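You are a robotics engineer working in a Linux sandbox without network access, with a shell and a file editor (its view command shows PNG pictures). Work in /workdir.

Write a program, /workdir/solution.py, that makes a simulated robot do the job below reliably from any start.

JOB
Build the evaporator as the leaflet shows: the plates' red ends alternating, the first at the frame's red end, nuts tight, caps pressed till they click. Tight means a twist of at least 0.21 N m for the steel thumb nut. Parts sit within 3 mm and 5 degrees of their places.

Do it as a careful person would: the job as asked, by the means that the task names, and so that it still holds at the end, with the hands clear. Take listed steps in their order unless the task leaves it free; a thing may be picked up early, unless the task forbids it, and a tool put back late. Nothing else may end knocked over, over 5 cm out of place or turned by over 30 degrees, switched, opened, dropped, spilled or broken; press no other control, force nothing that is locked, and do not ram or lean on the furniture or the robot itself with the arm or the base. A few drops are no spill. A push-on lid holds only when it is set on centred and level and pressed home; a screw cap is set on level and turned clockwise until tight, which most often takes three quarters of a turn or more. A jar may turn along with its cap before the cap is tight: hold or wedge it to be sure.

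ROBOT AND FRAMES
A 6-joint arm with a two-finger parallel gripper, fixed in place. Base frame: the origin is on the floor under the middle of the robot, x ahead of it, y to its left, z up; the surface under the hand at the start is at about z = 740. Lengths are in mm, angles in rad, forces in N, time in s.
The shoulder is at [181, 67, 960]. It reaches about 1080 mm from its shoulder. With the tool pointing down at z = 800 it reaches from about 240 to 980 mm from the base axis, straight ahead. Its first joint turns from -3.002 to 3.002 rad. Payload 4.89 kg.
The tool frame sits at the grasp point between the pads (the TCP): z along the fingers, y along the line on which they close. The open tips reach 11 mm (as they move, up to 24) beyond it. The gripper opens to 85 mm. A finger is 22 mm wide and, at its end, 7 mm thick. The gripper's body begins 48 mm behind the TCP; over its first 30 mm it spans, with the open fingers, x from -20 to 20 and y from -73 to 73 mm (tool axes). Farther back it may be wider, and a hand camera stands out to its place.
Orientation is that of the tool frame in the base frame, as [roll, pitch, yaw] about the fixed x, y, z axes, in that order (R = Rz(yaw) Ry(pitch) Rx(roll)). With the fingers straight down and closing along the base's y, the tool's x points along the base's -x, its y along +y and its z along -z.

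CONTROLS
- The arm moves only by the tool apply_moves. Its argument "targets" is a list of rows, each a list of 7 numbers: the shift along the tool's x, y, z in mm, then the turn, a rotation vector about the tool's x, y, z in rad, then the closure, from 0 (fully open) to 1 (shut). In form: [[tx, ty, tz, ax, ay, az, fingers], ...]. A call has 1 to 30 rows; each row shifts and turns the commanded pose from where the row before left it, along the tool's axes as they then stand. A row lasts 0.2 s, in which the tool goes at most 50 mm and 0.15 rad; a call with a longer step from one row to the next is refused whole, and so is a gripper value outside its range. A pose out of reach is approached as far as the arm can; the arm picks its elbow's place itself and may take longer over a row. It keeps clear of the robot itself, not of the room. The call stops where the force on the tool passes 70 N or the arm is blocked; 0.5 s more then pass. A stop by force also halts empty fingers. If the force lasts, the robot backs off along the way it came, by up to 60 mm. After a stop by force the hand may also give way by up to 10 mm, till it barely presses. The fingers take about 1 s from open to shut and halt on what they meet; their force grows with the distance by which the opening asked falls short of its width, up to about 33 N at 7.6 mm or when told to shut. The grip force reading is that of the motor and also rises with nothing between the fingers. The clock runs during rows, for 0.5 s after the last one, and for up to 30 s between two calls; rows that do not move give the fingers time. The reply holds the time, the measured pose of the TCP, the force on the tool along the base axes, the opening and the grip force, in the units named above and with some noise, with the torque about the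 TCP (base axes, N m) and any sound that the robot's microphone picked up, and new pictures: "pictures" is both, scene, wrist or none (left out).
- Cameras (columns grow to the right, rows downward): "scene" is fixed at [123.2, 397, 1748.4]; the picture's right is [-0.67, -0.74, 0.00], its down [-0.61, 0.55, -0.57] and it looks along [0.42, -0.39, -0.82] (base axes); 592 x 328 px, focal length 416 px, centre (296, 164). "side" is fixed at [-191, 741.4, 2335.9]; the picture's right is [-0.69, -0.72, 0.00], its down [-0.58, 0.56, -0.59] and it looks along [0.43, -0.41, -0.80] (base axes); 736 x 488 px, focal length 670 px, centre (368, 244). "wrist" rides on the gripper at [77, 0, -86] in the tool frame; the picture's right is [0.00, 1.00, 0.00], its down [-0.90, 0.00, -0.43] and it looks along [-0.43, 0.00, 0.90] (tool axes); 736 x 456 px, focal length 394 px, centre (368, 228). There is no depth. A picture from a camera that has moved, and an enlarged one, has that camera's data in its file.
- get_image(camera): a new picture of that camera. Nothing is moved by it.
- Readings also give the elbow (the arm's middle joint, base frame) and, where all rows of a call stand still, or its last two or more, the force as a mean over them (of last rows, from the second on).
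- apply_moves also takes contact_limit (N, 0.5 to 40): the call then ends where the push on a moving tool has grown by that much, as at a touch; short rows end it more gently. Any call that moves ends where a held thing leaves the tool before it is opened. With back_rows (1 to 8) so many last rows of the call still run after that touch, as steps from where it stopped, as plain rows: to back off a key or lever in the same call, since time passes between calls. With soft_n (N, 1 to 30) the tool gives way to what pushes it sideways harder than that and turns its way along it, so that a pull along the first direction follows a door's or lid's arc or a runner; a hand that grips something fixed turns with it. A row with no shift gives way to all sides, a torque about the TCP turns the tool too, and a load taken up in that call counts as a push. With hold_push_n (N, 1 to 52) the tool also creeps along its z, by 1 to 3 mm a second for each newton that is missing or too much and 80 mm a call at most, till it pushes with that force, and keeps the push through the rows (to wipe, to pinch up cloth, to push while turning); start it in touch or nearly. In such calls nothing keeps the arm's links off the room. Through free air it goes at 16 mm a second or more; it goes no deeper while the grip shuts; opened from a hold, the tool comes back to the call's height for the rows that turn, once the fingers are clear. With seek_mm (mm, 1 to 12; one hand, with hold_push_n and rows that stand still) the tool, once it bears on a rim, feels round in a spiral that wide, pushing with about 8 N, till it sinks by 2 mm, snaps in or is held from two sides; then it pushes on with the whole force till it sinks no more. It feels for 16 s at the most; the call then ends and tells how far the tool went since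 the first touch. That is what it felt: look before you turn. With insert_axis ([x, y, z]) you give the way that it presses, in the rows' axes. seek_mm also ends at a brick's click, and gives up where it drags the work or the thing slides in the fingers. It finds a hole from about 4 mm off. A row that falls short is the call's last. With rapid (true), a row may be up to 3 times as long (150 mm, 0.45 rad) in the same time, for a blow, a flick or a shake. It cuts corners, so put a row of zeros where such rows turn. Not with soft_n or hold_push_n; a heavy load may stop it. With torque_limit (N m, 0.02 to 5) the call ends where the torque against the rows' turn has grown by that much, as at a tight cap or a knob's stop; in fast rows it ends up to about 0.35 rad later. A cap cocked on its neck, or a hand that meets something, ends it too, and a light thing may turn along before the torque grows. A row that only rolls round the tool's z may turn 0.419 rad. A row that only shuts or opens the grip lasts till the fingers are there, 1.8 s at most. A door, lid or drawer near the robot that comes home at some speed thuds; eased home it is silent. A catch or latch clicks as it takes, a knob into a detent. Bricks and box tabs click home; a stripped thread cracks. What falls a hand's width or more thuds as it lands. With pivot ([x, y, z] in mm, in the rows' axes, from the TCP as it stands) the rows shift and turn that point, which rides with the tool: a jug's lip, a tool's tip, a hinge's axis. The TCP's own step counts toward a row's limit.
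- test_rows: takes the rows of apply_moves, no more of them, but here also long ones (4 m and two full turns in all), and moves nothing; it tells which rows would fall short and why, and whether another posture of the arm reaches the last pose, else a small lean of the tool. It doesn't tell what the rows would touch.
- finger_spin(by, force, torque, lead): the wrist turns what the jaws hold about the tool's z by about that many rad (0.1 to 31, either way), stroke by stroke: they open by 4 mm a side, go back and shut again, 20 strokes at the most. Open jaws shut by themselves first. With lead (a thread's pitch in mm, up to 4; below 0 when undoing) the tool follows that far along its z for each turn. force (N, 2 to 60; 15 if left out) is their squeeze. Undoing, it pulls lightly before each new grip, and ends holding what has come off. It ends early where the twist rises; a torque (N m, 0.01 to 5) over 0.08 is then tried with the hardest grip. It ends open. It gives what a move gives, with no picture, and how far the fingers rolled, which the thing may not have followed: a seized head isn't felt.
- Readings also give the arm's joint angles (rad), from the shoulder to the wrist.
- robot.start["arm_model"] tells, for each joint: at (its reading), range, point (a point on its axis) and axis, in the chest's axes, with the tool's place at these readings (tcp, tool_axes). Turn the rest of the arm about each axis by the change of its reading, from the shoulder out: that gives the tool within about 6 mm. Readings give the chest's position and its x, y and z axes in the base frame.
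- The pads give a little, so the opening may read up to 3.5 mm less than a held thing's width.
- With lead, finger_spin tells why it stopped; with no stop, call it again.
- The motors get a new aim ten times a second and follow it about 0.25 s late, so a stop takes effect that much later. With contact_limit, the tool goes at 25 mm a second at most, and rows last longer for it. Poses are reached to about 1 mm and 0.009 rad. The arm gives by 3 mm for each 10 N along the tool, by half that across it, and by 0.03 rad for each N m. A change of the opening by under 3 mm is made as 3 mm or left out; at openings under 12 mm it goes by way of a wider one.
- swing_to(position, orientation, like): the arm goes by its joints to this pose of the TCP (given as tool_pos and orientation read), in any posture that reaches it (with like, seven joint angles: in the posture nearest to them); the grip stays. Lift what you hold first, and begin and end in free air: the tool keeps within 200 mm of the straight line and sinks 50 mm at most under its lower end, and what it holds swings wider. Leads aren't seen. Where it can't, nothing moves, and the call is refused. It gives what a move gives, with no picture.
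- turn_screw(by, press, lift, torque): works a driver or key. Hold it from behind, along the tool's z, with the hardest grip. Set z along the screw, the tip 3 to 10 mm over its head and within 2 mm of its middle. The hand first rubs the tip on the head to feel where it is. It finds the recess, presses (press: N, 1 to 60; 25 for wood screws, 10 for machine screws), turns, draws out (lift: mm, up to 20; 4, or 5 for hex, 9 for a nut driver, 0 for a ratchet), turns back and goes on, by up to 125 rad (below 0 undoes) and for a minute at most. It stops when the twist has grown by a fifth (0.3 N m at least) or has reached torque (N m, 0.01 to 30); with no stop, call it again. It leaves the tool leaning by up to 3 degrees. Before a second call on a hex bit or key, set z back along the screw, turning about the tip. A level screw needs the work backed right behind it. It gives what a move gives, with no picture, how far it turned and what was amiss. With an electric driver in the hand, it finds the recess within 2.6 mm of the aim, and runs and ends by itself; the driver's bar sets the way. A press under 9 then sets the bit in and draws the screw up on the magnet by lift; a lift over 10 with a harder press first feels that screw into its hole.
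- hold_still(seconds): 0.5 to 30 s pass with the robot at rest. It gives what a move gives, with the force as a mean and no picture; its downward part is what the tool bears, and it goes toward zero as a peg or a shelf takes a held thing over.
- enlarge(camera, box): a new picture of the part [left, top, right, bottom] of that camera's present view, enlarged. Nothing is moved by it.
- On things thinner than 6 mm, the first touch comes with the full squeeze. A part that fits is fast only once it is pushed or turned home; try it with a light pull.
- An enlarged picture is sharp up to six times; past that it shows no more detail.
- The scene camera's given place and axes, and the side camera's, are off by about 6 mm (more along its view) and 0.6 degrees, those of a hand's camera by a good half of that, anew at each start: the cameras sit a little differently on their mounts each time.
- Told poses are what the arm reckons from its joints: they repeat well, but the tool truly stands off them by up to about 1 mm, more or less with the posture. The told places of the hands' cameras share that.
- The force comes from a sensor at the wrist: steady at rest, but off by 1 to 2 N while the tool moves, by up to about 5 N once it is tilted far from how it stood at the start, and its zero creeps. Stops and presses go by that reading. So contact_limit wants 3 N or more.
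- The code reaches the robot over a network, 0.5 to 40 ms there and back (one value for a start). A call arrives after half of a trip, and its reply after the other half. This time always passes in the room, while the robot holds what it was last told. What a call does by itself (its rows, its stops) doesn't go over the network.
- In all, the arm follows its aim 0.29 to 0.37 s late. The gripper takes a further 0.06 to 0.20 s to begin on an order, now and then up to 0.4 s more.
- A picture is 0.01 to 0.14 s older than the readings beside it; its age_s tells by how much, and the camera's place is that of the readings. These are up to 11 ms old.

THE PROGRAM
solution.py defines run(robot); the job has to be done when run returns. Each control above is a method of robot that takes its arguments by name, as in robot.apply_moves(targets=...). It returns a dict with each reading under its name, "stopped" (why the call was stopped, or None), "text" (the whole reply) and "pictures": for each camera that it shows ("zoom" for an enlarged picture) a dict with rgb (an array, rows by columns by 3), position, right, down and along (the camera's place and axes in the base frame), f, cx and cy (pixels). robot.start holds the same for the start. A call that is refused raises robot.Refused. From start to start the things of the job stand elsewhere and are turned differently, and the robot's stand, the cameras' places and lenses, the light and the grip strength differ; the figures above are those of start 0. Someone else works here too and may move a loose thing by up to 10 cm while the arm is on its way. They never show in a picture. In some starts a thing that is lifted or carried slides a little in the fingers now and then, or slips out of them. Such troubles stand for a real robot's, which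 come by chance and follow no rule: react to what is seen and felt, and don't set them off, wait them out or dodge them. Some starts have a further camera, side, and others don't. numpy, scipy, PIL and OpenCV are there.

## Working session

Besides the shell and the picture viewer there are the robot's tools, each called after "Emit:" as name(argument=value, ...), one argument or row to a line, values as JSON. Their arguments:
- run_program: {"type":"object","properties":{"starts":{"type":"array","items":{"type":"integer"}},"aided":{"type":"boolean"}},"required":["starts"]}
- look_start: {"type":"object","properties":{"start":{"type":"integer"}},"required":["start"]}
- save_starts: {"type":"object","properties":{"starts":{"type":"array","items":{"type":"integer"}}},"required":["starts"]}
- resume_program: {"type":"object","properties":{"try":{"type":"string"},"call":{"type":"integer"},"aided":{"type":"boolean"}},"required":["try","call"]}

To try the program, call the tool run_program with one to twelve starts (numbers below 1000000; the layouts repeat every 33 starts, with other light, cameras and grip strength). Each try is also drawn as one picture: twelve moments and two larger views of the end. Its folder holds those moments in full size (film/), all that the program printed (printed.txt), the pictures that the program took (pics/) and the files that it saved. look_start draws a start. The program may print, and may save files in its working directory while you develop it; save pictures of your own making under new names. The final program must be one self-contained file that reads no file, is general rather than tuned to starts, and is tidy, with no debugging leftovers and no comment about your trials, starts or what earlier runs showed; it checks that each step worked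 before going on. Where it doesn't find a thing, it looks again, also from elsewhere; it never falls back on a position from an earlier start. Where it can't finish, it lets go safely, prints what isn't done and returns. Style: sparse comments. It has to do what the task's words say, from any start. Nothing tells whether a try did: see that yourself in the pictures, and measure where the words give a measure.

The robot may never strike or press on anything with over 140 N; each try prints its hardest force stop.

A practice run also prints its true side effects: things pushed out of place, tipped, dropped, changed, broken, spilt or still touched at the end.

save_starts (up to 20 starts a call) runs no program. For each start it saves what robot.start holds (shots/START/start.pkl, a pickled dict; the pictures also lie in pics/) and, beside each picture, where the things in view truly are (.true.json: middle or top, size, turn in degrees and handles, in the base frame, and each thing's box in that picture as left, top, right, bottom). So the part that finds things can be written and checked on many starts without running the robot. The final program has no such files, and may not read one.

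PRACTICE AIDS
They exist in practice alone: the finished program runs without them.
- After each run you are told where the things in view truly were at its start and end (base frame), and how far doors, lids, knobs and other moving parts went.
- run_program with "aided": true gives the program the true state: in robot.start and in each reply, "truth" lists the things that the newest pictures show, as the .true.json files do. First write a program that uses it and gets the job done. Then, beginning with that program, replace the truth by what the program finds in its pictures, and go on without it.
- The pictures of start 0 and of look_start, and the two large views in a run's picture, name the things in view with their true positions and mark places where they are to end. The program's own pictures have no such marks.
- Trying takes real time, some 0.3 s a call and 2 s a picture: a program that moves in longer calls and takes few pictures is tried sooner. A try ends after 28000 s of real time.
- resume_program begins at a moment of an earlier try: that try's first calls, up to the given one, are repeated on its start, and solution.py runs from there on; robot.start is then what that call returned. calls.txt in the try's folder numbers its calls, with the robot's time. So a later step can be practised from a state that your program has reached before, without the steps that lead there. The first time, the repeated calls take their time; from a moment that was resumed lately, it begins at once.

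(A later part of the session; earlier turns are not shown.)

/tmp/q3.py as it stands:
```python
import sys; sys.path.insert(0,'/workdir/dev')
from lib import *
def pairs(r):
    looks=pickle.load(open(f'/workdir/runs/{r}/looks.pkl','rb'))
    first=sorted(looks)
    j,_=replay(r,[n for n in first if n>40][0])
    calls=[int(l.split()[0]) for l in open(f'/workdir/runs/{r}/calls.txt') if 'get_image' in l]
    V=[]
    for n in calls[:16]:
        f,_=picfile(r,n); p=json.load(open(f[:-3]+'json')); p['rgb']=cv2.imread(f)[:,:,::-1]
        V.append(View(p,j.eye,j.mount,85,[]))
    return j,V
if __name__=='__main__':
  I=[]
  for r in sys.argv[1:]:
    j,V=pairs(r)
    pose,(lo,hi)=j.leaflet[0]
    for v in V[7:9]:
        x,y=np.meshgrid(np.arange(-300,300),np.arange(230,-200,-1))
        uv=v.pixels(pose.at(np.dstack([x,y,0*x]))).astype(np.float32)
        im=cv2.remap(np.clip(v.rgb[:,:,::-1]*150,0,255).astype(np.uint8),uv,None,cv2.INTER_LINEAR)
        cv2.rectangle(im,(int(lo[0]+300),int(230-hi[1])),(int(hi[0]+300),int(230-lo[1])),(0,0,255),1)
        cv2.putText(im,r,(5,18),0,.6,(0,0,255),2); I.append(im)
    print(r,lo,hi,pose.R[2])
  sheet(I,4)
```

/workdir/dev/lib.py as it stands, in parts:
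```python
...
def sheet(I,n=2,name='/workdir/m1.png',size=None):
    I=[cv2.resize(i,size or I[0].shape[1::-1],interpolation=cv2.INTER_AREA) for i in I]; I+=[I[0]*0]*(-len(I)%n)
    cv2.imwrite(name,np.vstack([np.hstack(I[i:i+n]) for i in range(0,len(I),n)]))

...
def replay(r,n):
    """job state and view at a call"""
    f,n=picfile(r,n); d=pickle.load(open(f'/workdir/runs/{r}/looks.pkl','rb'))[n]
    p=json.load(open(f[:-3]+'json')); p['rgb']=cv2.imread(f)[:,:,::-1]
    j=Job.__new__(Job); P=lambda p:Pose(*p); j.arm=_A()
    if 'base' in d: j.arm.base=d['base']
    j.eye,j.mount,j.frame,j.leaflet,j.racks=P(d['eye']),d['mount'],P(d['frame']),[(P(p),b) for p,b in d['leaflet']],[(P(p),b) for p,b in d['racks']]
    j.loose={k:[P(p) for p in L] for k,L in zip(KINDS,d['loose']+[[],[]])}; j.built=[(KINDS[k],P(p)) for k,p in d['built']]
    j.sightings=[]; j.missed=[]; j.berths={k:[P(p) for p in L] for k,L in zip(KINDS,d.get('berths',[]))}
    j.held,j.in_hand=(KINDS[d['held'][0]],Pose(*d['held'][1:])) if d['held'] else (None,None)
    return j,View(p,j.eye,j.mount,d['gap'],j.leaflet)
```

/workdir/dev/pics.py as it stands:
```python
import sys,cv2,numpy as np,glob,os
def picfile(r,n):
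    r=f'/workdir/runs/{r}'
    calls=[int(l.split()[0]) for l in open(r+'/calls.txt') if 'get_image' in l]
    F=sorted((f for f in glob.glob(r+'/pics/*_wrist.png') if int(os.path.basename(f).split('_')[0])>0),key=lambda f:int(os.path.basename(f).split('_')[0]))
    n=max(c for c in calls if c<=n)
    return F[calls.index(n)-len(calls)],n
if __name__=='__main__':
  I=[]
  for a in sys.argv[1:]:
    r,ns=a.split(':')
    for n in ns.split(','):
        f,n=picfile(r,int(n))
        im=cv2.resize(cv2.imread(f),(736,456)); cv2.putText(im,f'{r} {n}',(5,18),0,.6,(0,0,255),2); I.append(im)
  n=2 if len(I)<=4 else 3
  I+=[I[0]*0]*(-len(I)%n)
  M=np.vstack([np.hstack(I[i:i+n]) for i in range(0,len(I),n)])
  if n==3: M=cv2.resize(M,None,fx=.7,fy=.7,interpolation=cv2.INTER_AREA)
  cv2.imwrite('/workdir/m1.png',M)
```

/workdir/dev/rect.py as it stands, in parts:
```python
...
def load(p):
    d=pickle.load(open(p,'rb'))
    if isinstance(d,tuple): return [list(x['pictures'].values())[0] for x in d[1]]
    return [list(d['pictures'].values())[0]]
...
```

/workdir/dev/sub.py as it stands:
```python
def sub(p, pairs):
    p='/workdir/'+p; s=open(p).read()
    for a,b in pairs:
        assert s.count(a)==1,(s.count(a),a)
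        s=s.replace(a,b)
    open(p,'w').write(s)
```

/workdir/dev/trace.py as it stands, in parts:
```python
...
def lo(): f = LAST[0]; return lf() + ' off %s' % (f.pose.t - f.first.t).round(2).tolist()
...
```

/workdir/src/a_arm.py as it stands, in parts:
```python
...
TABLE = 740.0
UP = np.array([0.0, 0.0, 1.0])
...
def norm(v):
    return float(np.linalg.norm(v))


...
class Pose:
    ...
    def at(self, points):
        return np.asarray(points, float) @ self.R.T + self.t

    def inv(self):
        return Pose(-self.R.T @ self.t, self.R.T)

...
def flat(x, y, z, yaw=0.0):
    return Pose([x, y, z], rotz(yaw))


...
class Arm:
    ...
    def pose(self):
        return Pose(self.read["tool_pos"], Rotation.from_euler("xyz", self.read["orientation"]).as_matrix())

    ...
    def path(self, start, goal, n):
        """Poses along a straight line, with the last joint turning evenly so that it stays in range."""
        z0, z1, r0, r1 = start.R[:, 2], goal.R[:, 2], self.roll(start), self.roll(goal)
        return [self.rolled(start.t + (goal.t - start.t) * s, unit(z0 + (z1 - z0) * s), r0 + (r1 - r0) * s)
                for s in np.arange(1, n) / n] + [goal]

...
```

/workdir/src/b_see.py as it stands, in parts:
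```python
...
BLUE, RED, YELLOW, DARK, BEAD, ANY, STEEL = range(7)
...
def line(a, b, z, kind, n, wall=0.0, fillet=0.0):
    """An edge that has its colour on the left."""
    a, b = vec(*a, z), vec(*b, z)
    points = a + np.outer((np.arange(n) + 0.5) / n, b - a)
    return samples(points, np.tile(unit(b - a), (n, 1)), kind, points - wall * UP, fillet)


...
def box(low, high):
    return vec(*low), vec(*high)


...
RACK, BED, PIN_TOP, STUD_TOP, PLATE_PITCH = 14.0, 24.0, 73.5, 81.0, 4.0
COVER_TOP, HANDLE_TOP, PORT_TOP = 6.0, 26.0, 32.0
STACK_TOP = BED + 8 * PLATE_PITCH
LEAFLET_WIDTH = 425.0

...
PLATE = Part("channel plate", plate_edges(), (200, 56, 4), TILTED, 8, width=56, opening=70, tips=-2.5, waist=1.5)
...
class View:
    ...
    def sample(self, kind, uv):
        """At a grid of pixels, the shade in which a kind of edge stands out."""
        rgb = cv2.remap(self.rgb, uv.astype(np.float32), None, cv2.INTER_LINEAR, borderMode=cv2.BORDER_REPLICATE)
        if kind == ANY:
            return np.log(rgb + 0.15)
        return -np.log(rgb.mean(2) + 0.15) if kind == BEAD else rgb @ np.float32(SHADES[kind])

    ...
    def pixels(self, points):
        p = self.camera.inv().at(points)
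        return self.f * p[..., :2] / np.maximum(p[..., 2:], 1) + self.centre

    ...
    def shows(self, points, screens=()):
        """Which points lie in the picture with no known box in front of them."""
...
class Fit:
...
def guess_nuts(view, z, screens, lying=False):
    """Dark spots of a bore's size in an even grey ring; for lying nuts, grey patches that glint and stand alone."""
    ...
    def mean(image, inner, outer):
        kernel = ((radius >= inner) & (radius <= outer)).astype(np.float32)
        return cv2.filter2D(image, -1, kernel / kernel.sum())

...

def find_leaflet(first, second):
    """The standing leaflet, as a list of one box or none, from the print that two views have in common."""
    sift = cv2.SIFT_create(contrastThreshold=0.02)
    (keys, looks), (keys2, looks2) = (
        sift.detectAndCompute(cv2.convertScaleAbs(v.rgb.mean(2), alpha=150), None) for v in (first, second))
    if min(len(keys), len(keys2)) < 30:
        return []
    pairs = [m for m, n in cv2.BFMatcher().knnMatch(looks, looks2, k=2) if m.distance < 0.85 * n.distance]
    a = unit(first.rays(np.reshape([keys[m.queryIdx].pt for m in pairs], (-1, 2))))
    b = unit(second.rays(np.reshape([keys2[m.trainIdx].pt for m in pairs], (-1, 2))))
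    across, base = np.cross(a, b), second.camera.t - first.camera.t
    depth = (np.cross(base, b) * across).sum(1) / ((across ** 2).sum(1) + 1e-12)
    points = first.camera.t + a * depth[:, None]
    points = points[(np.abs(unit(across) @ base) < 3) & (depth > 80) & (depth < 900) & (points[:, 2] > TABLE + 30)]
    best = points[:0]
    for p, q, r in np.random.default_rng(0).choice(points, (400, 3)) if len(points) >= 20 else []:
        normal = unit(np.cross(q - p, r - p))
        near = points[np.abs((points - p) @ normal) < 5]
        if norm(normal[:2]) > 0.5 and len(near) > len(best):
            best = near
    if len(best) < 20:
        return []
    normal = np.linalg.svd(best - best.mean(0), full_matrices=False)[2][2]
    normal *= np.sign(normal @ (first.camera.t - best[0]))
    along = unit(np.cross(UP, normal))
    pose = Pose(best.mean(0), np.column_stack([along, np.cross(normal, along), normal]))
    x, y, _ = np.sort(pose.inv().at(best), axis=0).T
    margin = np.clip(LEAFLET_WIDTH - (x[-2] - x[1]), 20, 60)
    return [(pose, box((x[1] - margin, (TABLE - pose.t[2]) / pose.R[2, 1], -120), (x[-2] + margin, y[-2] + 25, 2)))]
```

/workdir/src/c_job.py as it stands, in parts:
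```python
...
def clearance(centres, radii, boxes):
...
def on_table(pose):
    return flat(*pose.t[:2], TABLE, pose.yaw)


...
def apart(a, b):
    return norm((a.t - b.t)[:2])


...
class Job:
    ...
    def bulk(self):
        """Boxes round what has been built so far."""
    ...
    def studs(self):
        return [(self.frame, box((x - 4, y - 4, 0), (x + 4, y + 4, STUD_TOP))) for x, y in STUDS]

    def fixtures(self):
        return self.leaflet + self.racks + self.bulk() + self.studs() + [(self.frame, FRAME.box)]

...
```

View /workdir/m1.png

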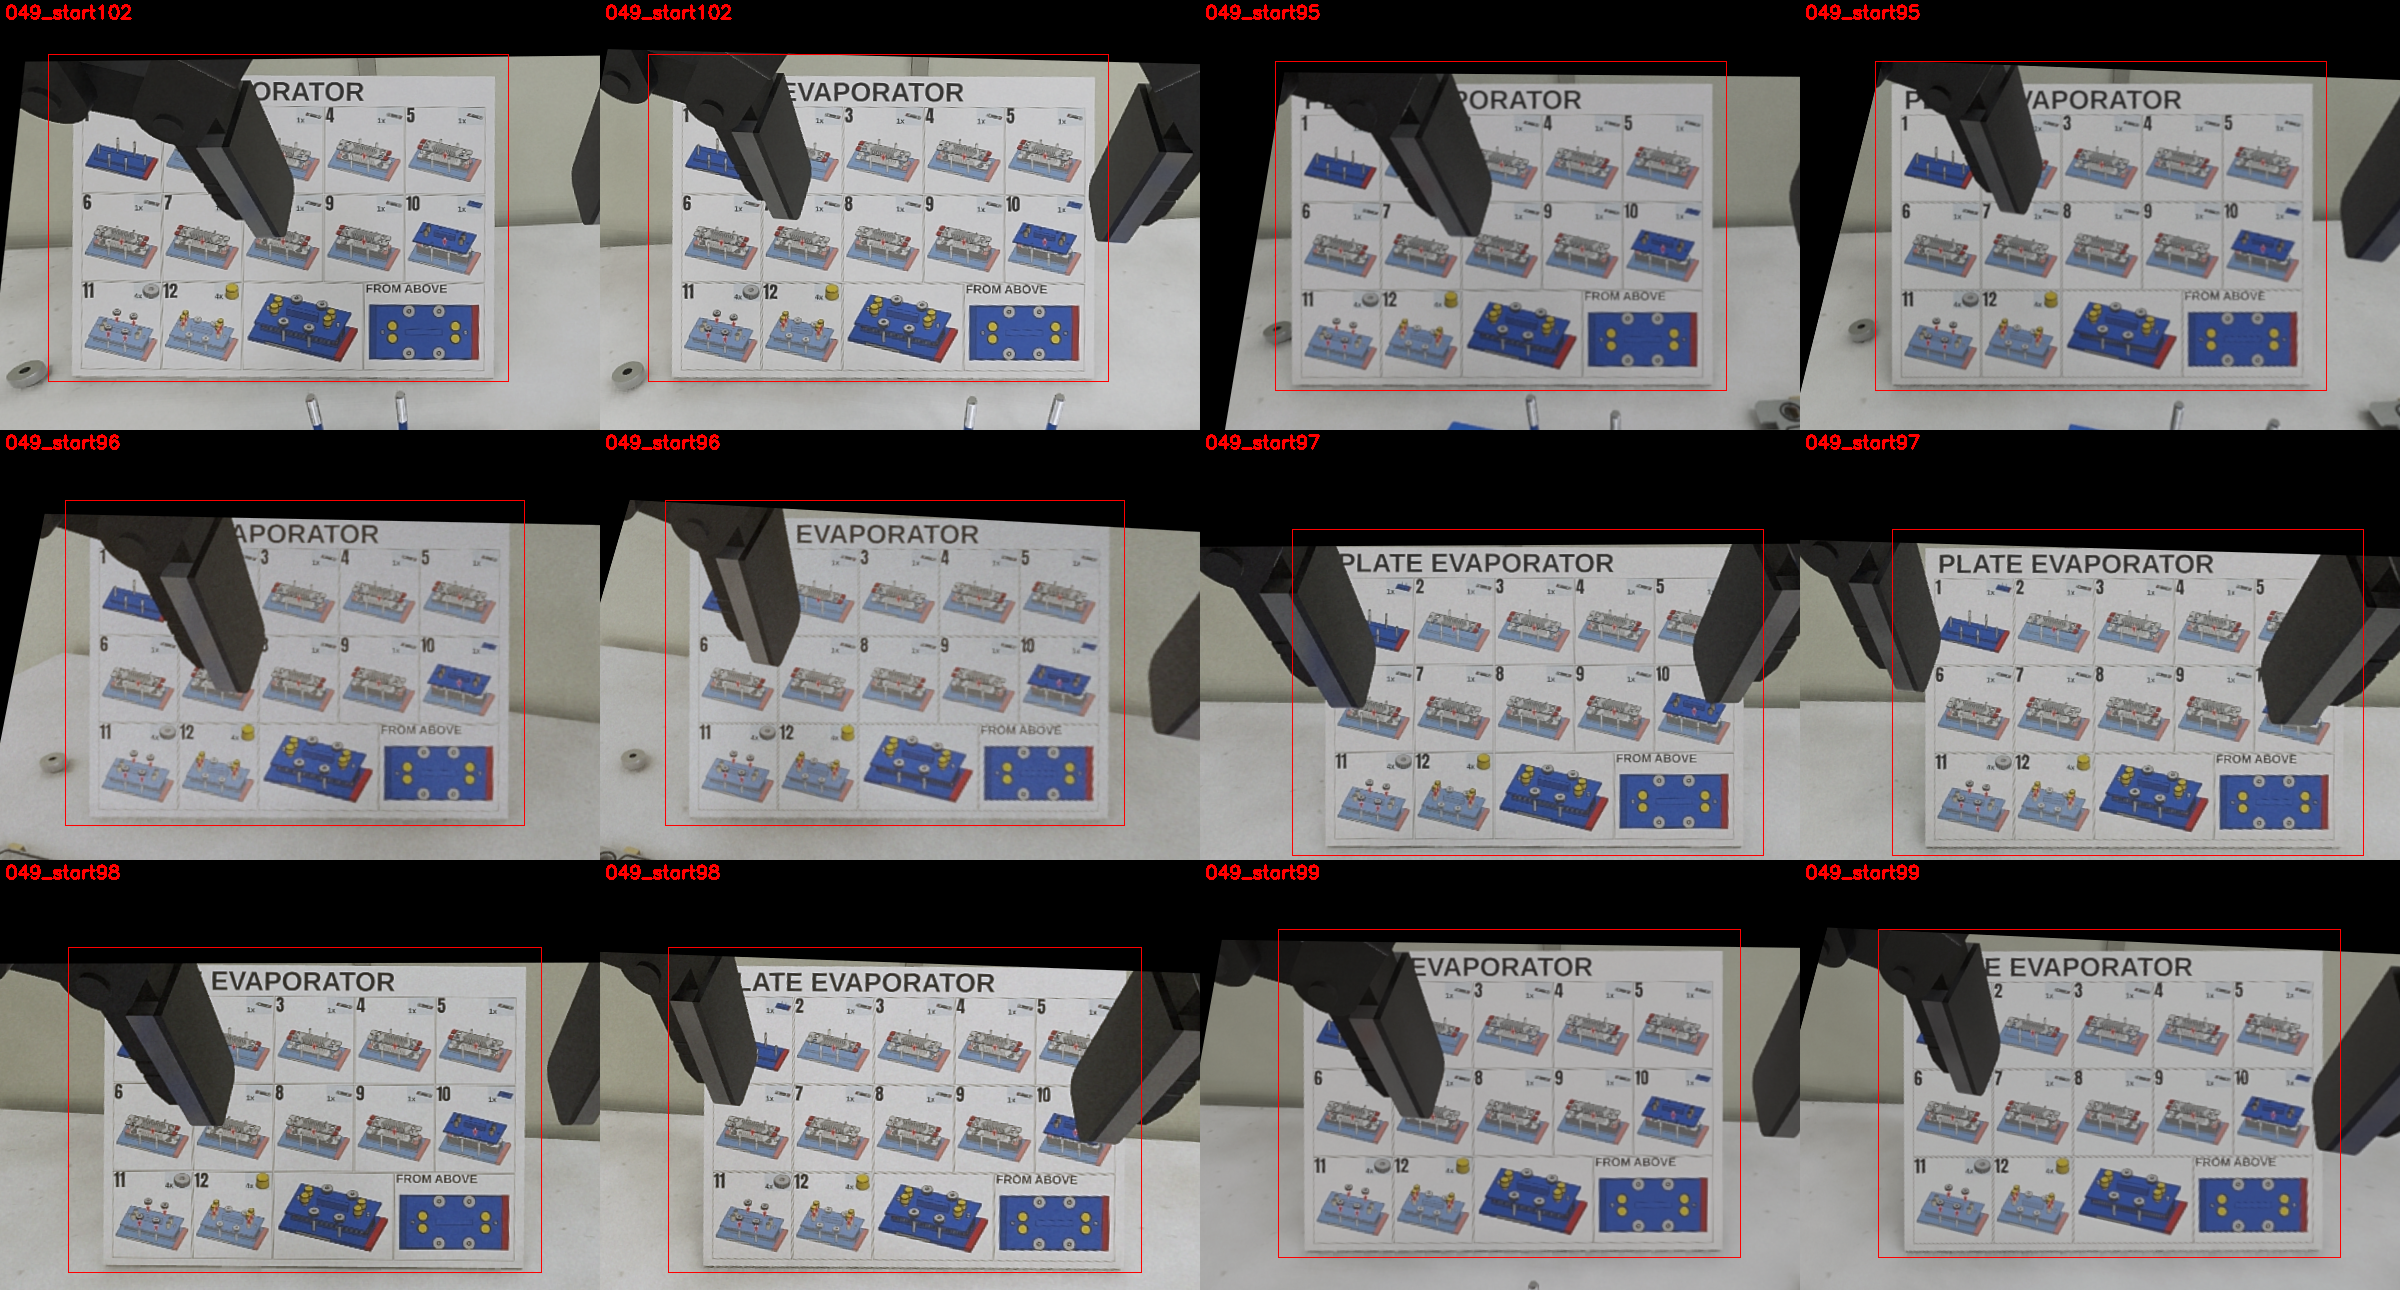

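```bash
cd /workdir; python - <<'E'
import sys; sys.path.insert(0,'/workdir/dev')
from sub import sub
sub('src/b_see.py',[("""    x, y, _ = np.sort(pose.inv().at(best), axis=0).T
    margin = np.clip(LEAFLET_WIDTH - (x[-2] - x[1]), 20, 60)
    return [(pose, box((x[1] - margin, (TABLE - pose.t[2]) / pose.R[2, 1], -120), (x[-2] + margin, y[-2] + 25, 2)))]
""","""    foot, top = (TABLE - pose.t[2]) / pose.R[2, 1], np.sort(pose.inv().at(best)[:, 1])[-2] + 25
    left = left_edge(pose, foot, (first, second))
    return [(pose, box((left - 3, foot, -120), (left + LEAFLET_WIDTH + 3, top, 2)))]
"""),("""def find_leaflet(first, second):
""","""def left_edge(pose, foot, views):
    \"\"\"Where along the leaflet's plane two upright edges stand a leaflet's width apart.\"\"\"
    x, y = np.meshgrid(np.arange(-300, 300), foot + np.arange(15, 240, 3))
    points, steps = pose.at(np.dstack([x, y, 0 * x])), []
    for view in views:
        slope = gaussian_filter1d(view.sample(ANY, view.pixels(points)), 2, axis=1, order=1)
        shown = view.shows(points.reshape(-1, 3)).reshape(x.shape + (1,))
        steps.append(slope.clip(-0.02, 0.02) * shown)
    step = np.linalg.norm(np.mean(steps, (0, 1)), axis=1)
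    return x[0, np.argmax(step[:-LEAFLET_WIDTH] * step[LEAFLET_WIDTH:])]


def find_leaflet(first, second):
"""),("LEAFLET_WIDTH = 425.0","LEAFLET_WIDTH = 420")])
E
cat > /tmp/q4.py <<'E'
import sys; sys.path.insert(0,'/workdir/dev'); sys.path.insert(0,'/tmp')
from lib import *
from q3 import pairs
from multiprocessing import Pool
def one(r):
    try: j,V=pairs(r)
    except Exception as e: return None
    a,b=V[7:9]
    L=find_leaflet(a,b)
    if not L: return None
    pose,(lo,hi)=L[0]
    x,y=np.meshgrid(np.arange(-270,270),np.arange(lo[1]+100,lo[1]-10,-1))
    uv=b.pixels(pose.at(np.dstack([x,y,0*x]))).astype(np.float32)
    im=cv2.remap(np.clip(b.rgb[:,:,::-1]*150,0,255).astype(np.uint8),uv,None,cv2.INTER_LINEAR)
    for e in lo[0],hi[0]: cv2.line(im,(int(e+270),0),(int(e+270),50),(0,0,255),1)
    # offset of the blue top view from the left edge
    m=(im[...,0]>1.8*im[...,2].astype(float))[50:80].mean(0)>.5
    off=np.nonzero(m)[0].max()-270-lo[0]-3 if m.any() else np.nan
    cv2.putText(im,r,(5,18),0,.5,(0,0,255),1); return r,off,im
R=[os.path.basename(d) for n in ('030','031','032','038','049','039','046') for d in sorted(glob.glob(f'/workdir/runs/{n}_start*'))]
with Pool(8) as p: O=p.map(one,R)
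print(sum(o is None for o in O),[(o[0][9:],int(o[1])) for o in O if o])
sheet([o[2] for o in O if o][-40:],4)
E
nproc; python /tmp/q4.py
```

```text
2
0 [('40', 396), ('50', 397), ('51', 396), ('52', 396), ('53', 396), ('54', 397), ('55', 396), ('56', 395), ('57', 396), ('59', 396), ('60', 396), ('61', 397), ('62', 396), ('63', 396), ('64', 396), ('65', 396), ('66', 395), ('67', 396), ('68', 396), ('69', 396), ('70', 395), ('71', 395), ('72', 395), ('73', 396), ('74', 396), ('75', 396), ('76', 396), ('77', 396), ('78', 395), ('79', 396), ('80', 396), ('81', 396), ('82', 396), ('83', 396), ('84', 395), ('85', 396), ('86', 396), ('87', 396), ('88', 396), ('89', 395), ('90', 396), ('91', 396), ('92', 397), ('93', 396), ('94', 396), ('100', 396), ('101', 397), ('102', 397), ('103', 395), ('104', 396), ('105', 396), ('106', 396), ('95', 396), ('96', 394), ('97', 395), ('98', 396), ('99', 396), ('50', 396), ('57', 396), ('59', 396), ('74', 396), ('83', 396), ('84', 395), ('93', 396), ('78', 396), ('79', 396), ('80', 396), ('81', 396), ('85', 396), ('86', 396)]
```

View /workdir/m1.png

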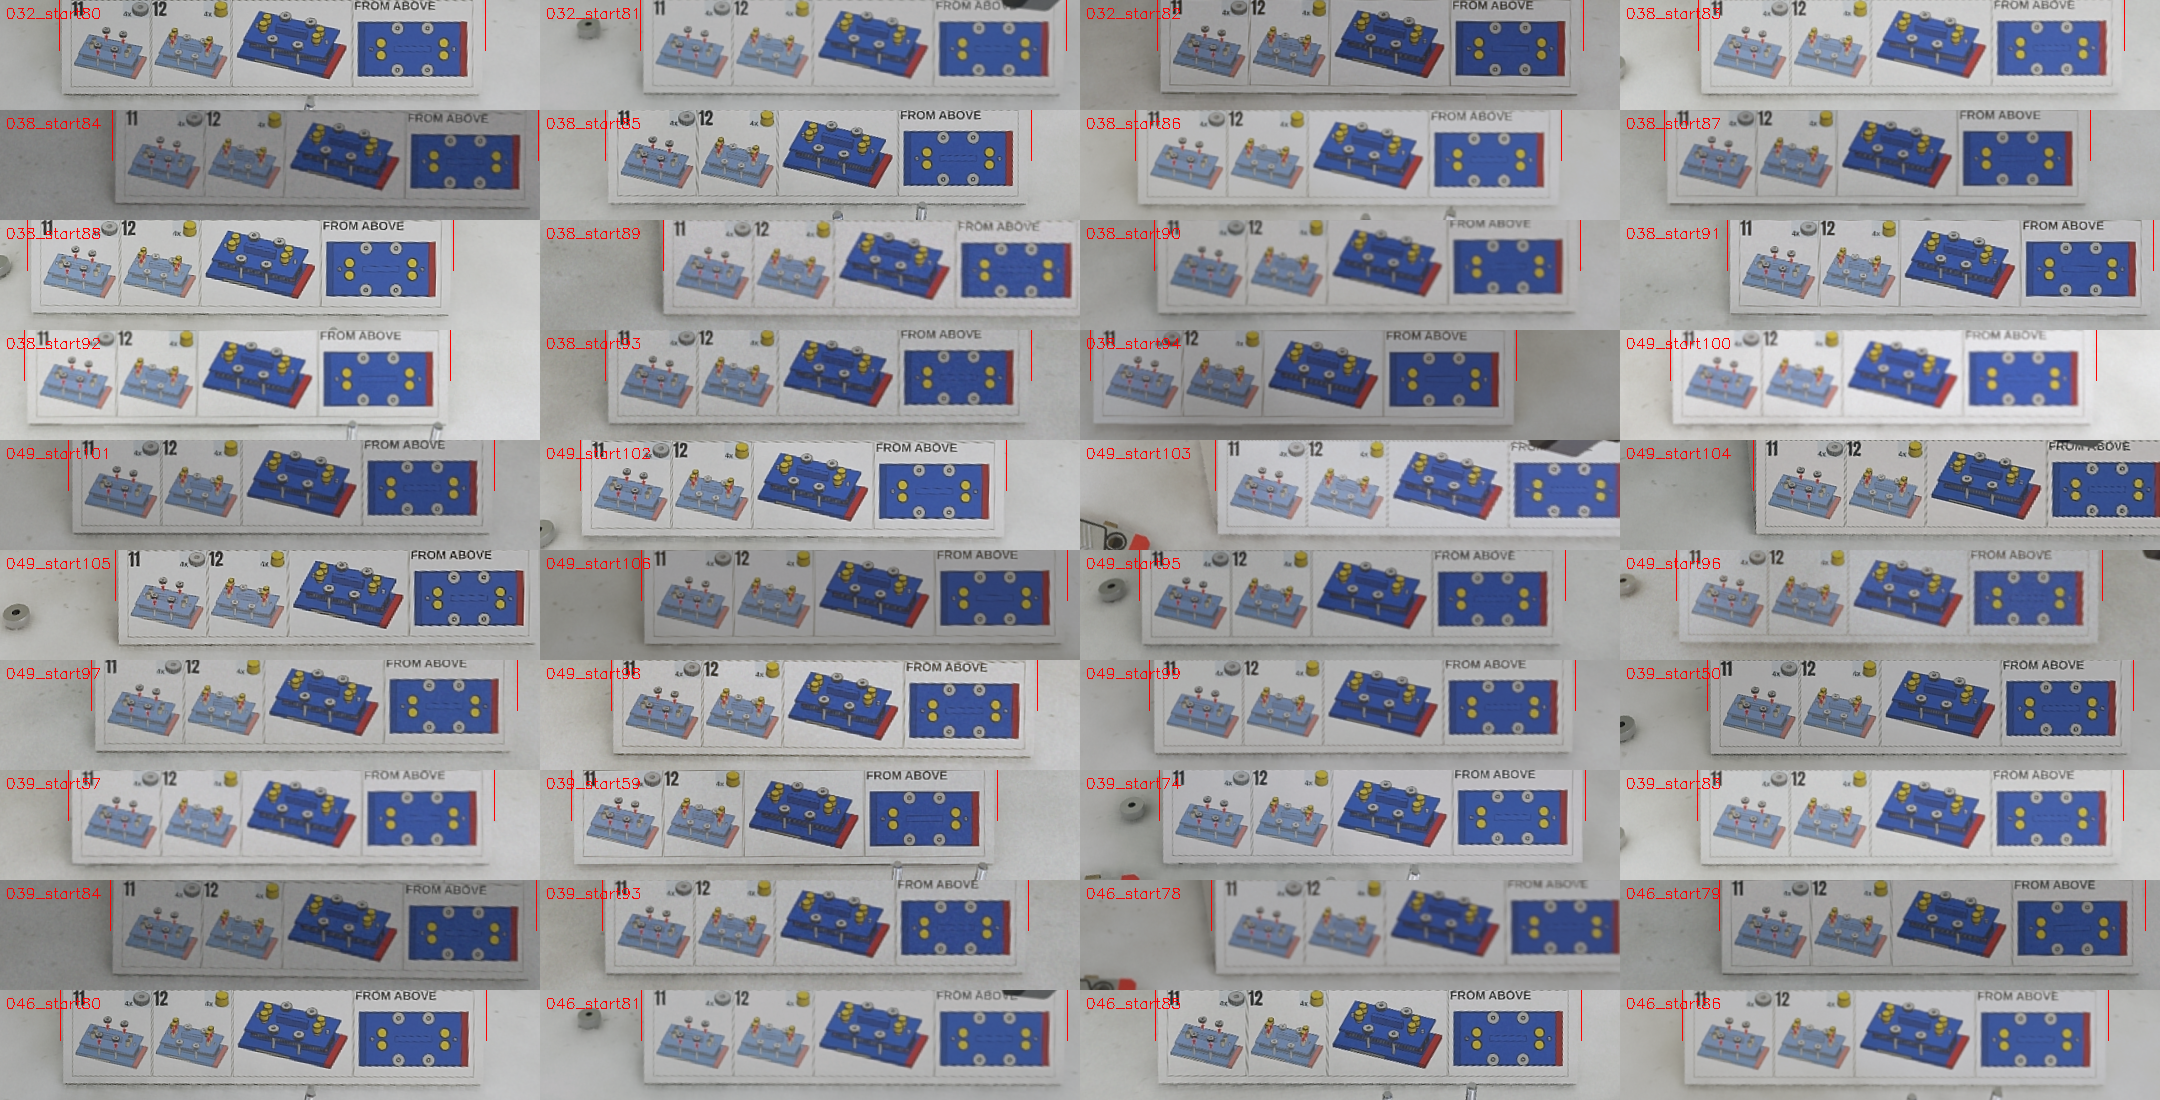

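```bash
cd /workdir; sed -i 's/x, y = np.meshgrid(np.arange(-300, 300), foot/x, y = np.meshgrid(np.arange(-360, 360), foot/' src/b_see.py; cat > /tmp/q5.py <<'E'
import sys; sys.path.insert(0,'/workdir/dev'); sys.path.insert(0,'/tmp')
from lib import *
I=[]
for r,calls in [('049_start102',range(730,790)),('046_start78',range(718,775))]:
  looks=pickle.load(open(f'/workdir/runs/{r}/looks.pkl','rb'))
  for half in (0,1):
    best=None
    for n in sorted(looks):
        if n not in calls: continue
        j,v=replay(r,n)
        B=j.berths[PLATE]; grp=[b for b in B if (apart(b,B[0])<300)==bool(half)]
        mid=np.mean([b.t for b in grp],0)
        d=norm(v.pixels(mid)-[368,160])
        if best is None or d<best[0]: best=(d,j,v,grp,mid)
    _,j,v,grp,mid=best
    P=flat(*mid[:2],TABLE+RACK,grp[0].yaw)
    x,y=np.meshgrid(np.arange(-110,110,.5),np.arange(-220,220,.5))
    im=cv2.remap(np.clip(v.rgb[:,:,::-1]*150,0,255).astype(np.uint8),v.pixels(P.at(np.dstack([x,y,0*x]))).astype(np.float32),None,cv2.INTER_CUBIC)
    for pose,(lo,hi) in j.racks:
        q=(P.inv()@pose).at([[lo[0],lo[1],0],[hi[0],lo[1],0],[hi[0],hi[1],0],[lo[0],hi[1],0]])[:,:2]
        cv2.polylines(im,[np.int32((q+[110,220])*2)],True,(0,0,255),1)
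    I.append(im)
sheet(I,4)
E
python /tmp/q5.py
```

```text
(no output)
```

View /workdir/m1.png

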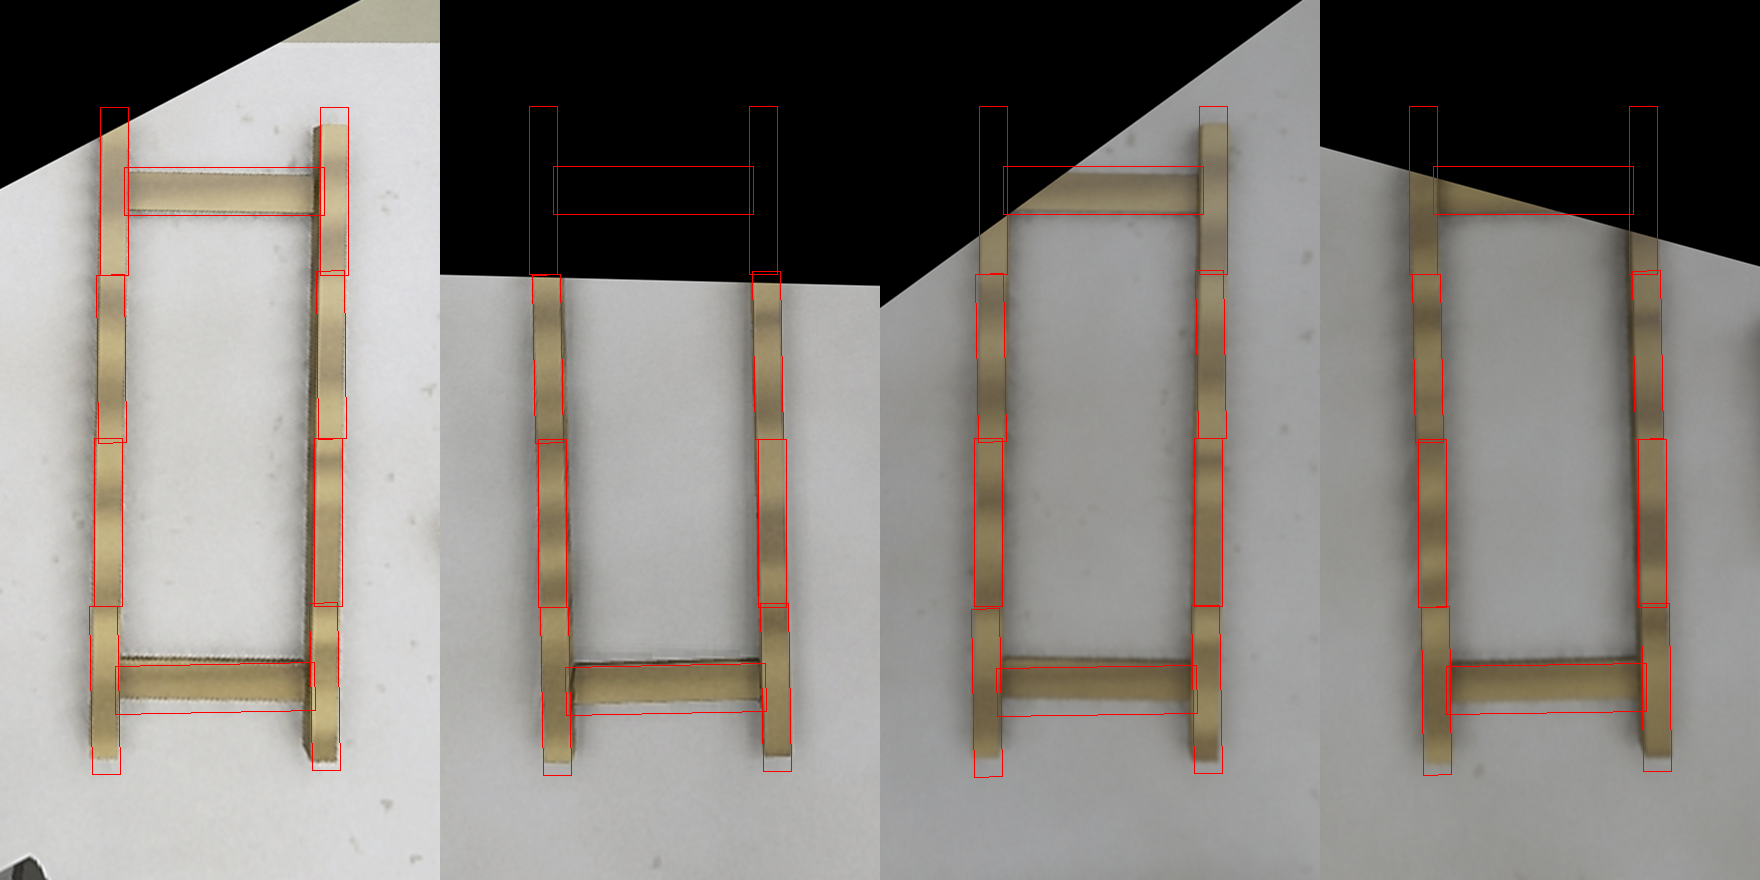

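```bash
cd /workdir; grep -H HUNCH runs/04[0-9]_start*/log.txt | grep -v "04[78]_" | cut -c1-150; for r in runs/04[1-5]_start*; do echo $r; grep -A14 HUNCH $r/log.txt | grep -v "would meet" | grep "gap\|HUNCH" | sed 's/.*gap/gap/' | cut -c1-30| tr '\n' ' '; echo; done
```

```text
runs/041_start76/log.txt:[501 748.8s] HUNCH (array([ 593.1, -417.8,  802. ]), 'in frame', array([-10.7, -19. ,  62. ]))
runs/041_start76/log.txt:[690 1182.2s] HUNCH (array([ 593.3, -417.7,  802. ]), 'in frame', array([-10.9, -18.9,  62. ]))
runs/041_start76/log.txt:[878 1634.9s] HUNCH (array([ 593.3, -416.8,  802. ]), 'in frame', array([-11.5, -19.4,  62. ]))
runs/041_start76/log.txt:[1036 1995.0s] HUNCH (array([ 592.9, -417.7,  802. ]), 'in frame', array([-10.6, -19.1,  62. ]))
runs/042_start68/log.txt:[595 931.7s] HUNCH (array([ 420. , -546.7,  802. ]), 'in frame', array([-50.6,  -1.9,  62. ]))
runs/043_start89/log.txt:[595 947.6s] HUNCH (array([ 595. , -431.3,  740. ]), 'in frame', array([-118.6,   73.5,    0. ]))
runs/043_start89/log.txt:[704 1117.2s] HUNCH (array([ 588.9, -445.2,  740. ]), 'in frame', array([-104.3,   78.8,    0. ]))
runs/044_start52/log.txt:[529 936.3s] HUNCH (array([ 728.7, -114.7,  740. ]), 'in frame', array([311.4, 134.4,   0. ]))
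runs/046_start78/log.txt:[840 1182.5s] HUNCH None
runs/046_start80/log.txt:[594 840.6s] HUNCH (array([ 341.2, -670.5,  740. ]), 'in frame', array([168.5,  69. ,  -0. ]))
runs/046_start80/log.txt:[770 1224.3s] HUNCH (array([ 340.3, -670.6,  740. ]), 'in frame', array([169.3,  68.6,  -0. ]))
runs/046_start80/log.txt:[1008 1720.2s] HUNCH (array([ 548.2, -570.6,  740. ]), 'in frame', array([-59.4,  98.6,   0.1]))
runs/046_start81/log.txt:[667 926.4s] HUNCH None
runs/046_start86/log.txt:[692 1168.4s] HUNCH (array([ 696.4, -288.8,  740. ]), 'in frame', array([-337. ,  -88.1,   -0.2]))
runs/049_start102/log.txt:[790 1127.9s] HUNCH (array([ 419.9, -754.5,  740. ]), 'in frame', array([175.6,  44.5,   0.3]))
runs/049_start102/log.txt:[883 1300.2s] HUNCH (array([ 720.3, -363.4,  740. ]), 'in frame', array([-308.7,  -48.9,   -0.5]))
runs/049_start102/log.txt:[992 1513.2s] HUNCH (array([ 914.8, -528.5,  740. ]), 'in frame', array([-344.7,  203.7,    0.2]))
runs/049_start102/log.txt:[1076 1674.9s] HUNCH (array([ 345.5, -836.2,  740. ]), 'in frame', array([285.5,  56.3,   0.5]))
runs/049_start102/log.txt:[1207 1942.9s] HUNCH (array([ 420.3, -754.8,  740. ]), 'in frame', array([175.5,  45. ,   0.3]))
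runs/049_start102/log.txt:[1331 2209.6s] HUNCH (array([ 174.3, -539. ,  740. ]), 'in frame', array([ 216.5, -279.7,   -0.6]))
runs/049_start102/log.txt:[1480 2533.3s] HUNCH (array([ 260.9, -702.4,  740. ]), 'in frame', array([ 260., -100.,    0.]))
runs/041_start76
[501 748.8s] HUNCH (array([ 59 gap 44.6 gap 44.6 gap 44.6 gap 44.6 gap 44.6 gap 44.6 stopped in row 8: the gap 44.6 gap 56.4 gap 56.4 gap 34.3 lean 0.90 roll 1.02 [690 1182.2s] HUNCH (array([ 5 gap 43.9 gap 43.9 gap 43.9 gap 43.9 stopped in row 8: the gap 43.9 gap 56.1 gap 56.1 gap 34.3 lean 0.01 roll 0.05 gap 34.3 lean 0.00 roll 0.11 [878 1634.9s] HUNCH (array([ 5 gap 43.9 gap 43.9 gap 43.9 gap 43.9 gap 43.9 stopped in row 7: the gap 43.9 gap 56.1 gap 56.1 gap 35.6 lean 0.90 roll -1.12 [1036 1995.0s] HUNCH (array([  gap 44.6 gap 44.6 gap 44.6 gap 44.6 gap 44.6 gap 44.6 gap 44.6 gap 44.6 gap 29.0 gap 29.0 gap 29.0 gap 28.7 gap 28.7 gap 28.7 
runs/042_start68
[595 931.7s] HUNCH (array([ 42 gap 43.6 gap 43.6 gap 43.2 gap 43.2 gap 43.2 gap 43.2 gap 43.2 gap 26.3 gap 26.3 gap 26.3 gap 26.3 gap 26.3 gap 26.3 gap 26.3 
runs/043_start89
[595 947.6s] HUNCH (array([ 59 gap 43.7 gap 43.7 gap 43.7 gap 43.7 gap 43.7 gap 43.7 gap 26.3 gap 26.3 gap 26.3 gap 0.0 stopped in row 6: the  gap 0.0 gap 0.0 [ 594.3 -430.8  873.6] gap 11.8 gap 11.8 [704 1117.2s] HUNCH (array([ 5 gap 44.4 gap 44.4 gap 44.4 gap 44.4 gap 44.4 gap 44.4 gap 44.4 gap 44.4 gap 44.4 gap 44.4 gap 26.6 gap 26.6 gap 26.6 gap 26.6 
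runs/044_start52
[529 936.3s] HUNCH (array([ 72 gap 44.0 gap 44.0 gap 44.0 gap 44.0 gap 44.0 gap 44.0 gap 28.0 gap 28.0 gap 28.0 gap 28.0 gap 28.0 gap 28.0 gap 28.0 gap 28.0 
runs/045_start77
```

```bash
cd /workdir; cat > /tmp/q6.py <<'E'
import sys; sys.path.insert(0,'/workdir/dev'); sys.path.insert(0,'/tmp')
from lib import *
from multiprocessing import Pool
C=[('041_start76',501,1),('041_start76',690,1),('042_start68',595,1),('043_start89',595,1),('043_start89',704,1),('044_start52',529,1),('046_start80',594,0),('046_start80',770,0),('046_start80',1008,1),('046_start86',692,1),('049_start102',790,0),('049_start102',883,0),('049_start102',992,0),('049_start102',1076,0),('049_start102',1207,0)]
def one(c):
    r,n,real=c
    looks=sorted(pickle.load(open(f'/workdir/runs/{r}/looks.pkl','rb')))
    L=[k for k in looks if n-65<k<=n]
    S=[];V=[]
    for k in L:
        j,view=replay(r,k); V.append(view)
        built,fixed=j.bulk()+j.studs(),j.fixtures()
        cover=[(j.frame, box((-95, -47, -5), (95, 47, 5)))]
        for z in (TABLE, TABLE + STACK_TOP + COVER_TOP):
            g=guess_nuts(view,z,built,lying=True)
            rest=[p.t for p in g if z==TABLE or clearance([on_table(p).t],0,cover)<0]
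            S+=[(s,i) for i,s in enumerate(rest[:6]) if clearance([s+12*UP],0,fixed)>3 and view.shows(s+15*UP,built)[0]]
    out=[];ims=[]
    P=[s for s,_ in S]
    for _ in range(3):
        if not P: break
        b=max(P,key=lambda s:sum(norm(s-o)<8 for o in P))
        nv=sum(norm(b-o)<8 for o in P); sh=[v for v in V if v.shows(b+15*UP,built)[0]]
        out.append(f'{b.round()} {nv}/{len(sh)}')
        v=min(sh,key=lambda v:norm(v.camera.t-b)); uv=v.pixels(b+10*UP)
        im=cv2.resize(cv2.getRectSubPix(np.clip(v.rgb[:,:,::-1]*150,0,255).astype(np.uint8),(70,70),(float(uv[0]),float(uv[1]))),(175,175)); cv2.putText(im,f'{r[-6:]} {n} {nv}/{len(sh)}',(2,14),0,.45,(0,0,255),1); ims.append(im)
        P=[s for s in P if norm(s-b)>25]
    ims+=[np.zeros((175,175,3),np.uint8)]*(3-len(ims))
    return f'{c} '+' | '.join(out),np.vstack(ims)
with Pool(2) as p: O=p.map(one,C)
for o in O: print(o[0])
sheet([o[1] for o in O],8)
E
time python /tmp/q6.py
```

```text
('041_start76', 501, 1) [ 595. -421.  802.] 12/13 | [ 796. -293.  740.] 5/13 | [ 842. -232.  740.] 4/14
('041_start76', 690, 1) [ 595. -421.  802.] 11/13 | [ 479. -634.  740.] 4/13 | [ 843. -231.  740.] 4/14
('042_start68', 595, 1) [ 420. -547.  802.] 9/16 | [ 410. -725.  740.] 5/15 | [ 212. -558.  740.] 4/12
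('043_start89', 595, 1) [ 594. -432.  740.] 13/14 | [ 385. -647.  740.] 6/17 | [ 315. -734.  740.] 5/14
('043_start89', 704, 1) [ 589. -447.  740.] 10/11 | [ 382. -646.  740.] 6/16 | [ 315. -734.  740.] 5/14
('044_start52', 529, 1) [ 721. -120.  740.] 9/13 | [ 402. -692.  740.] 6/15 | [ 467. -604.  740.] 5/13
('046_start80', 594, 0) [ 334. -676.  740.] 7/17 | [ 260. -756.  740.] 4/15 | [ -36. -942.  740.] 3/8
('046_start80', 770, 0) [ 334. -676.  740.] 7/17 | [ 259. -757.  740.] 4/15 | [ 664. -344.  740.] 4/14
('046_start80', 1008, 1) [ 554. -575.  740.] 7/16 | [ 333. -675.  740.] 5/17 | [ 259. -757.  740.] 4/15
('046_start86', 692, 1) [ 692. -289.  740.] 14/13 | [ 414. -735.  740.] 7/18 | [ 684. -469.  740.] 5/15
('049_start102', 790, 0) [ 416. -759.  740.] 5/15 | [ 340. -840.  740.] 5/15 | [ 722. -364.  740.] 4/16
('049_start102', 883, 0) [ 414. -759.  740.] 6/15 | [ 725. -361.  740.] 5/15 | [ 341. -840.  740.] 4/14
('049_start102', 992, 0) [ 414. -759.  740.] 6/15 | [ 915. -529.  740.] 5/3 | [ 341. -841.  740.] 4/15
('049_start102', 1076, 0) [ 414. -759.  740.] 6/15 | [ 342. -842.  740.] 5/13 | [ 915. -530.  740.] 5/3
('049_start102', 1207, 0) [ 414. -760.  740.] 6/15 | [ 342. -842.  740.] 4/13 | [ 915. -530.  740.] 4/3
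real	2m19.148s
user	4m14.971s
sys	0m5.766s
```

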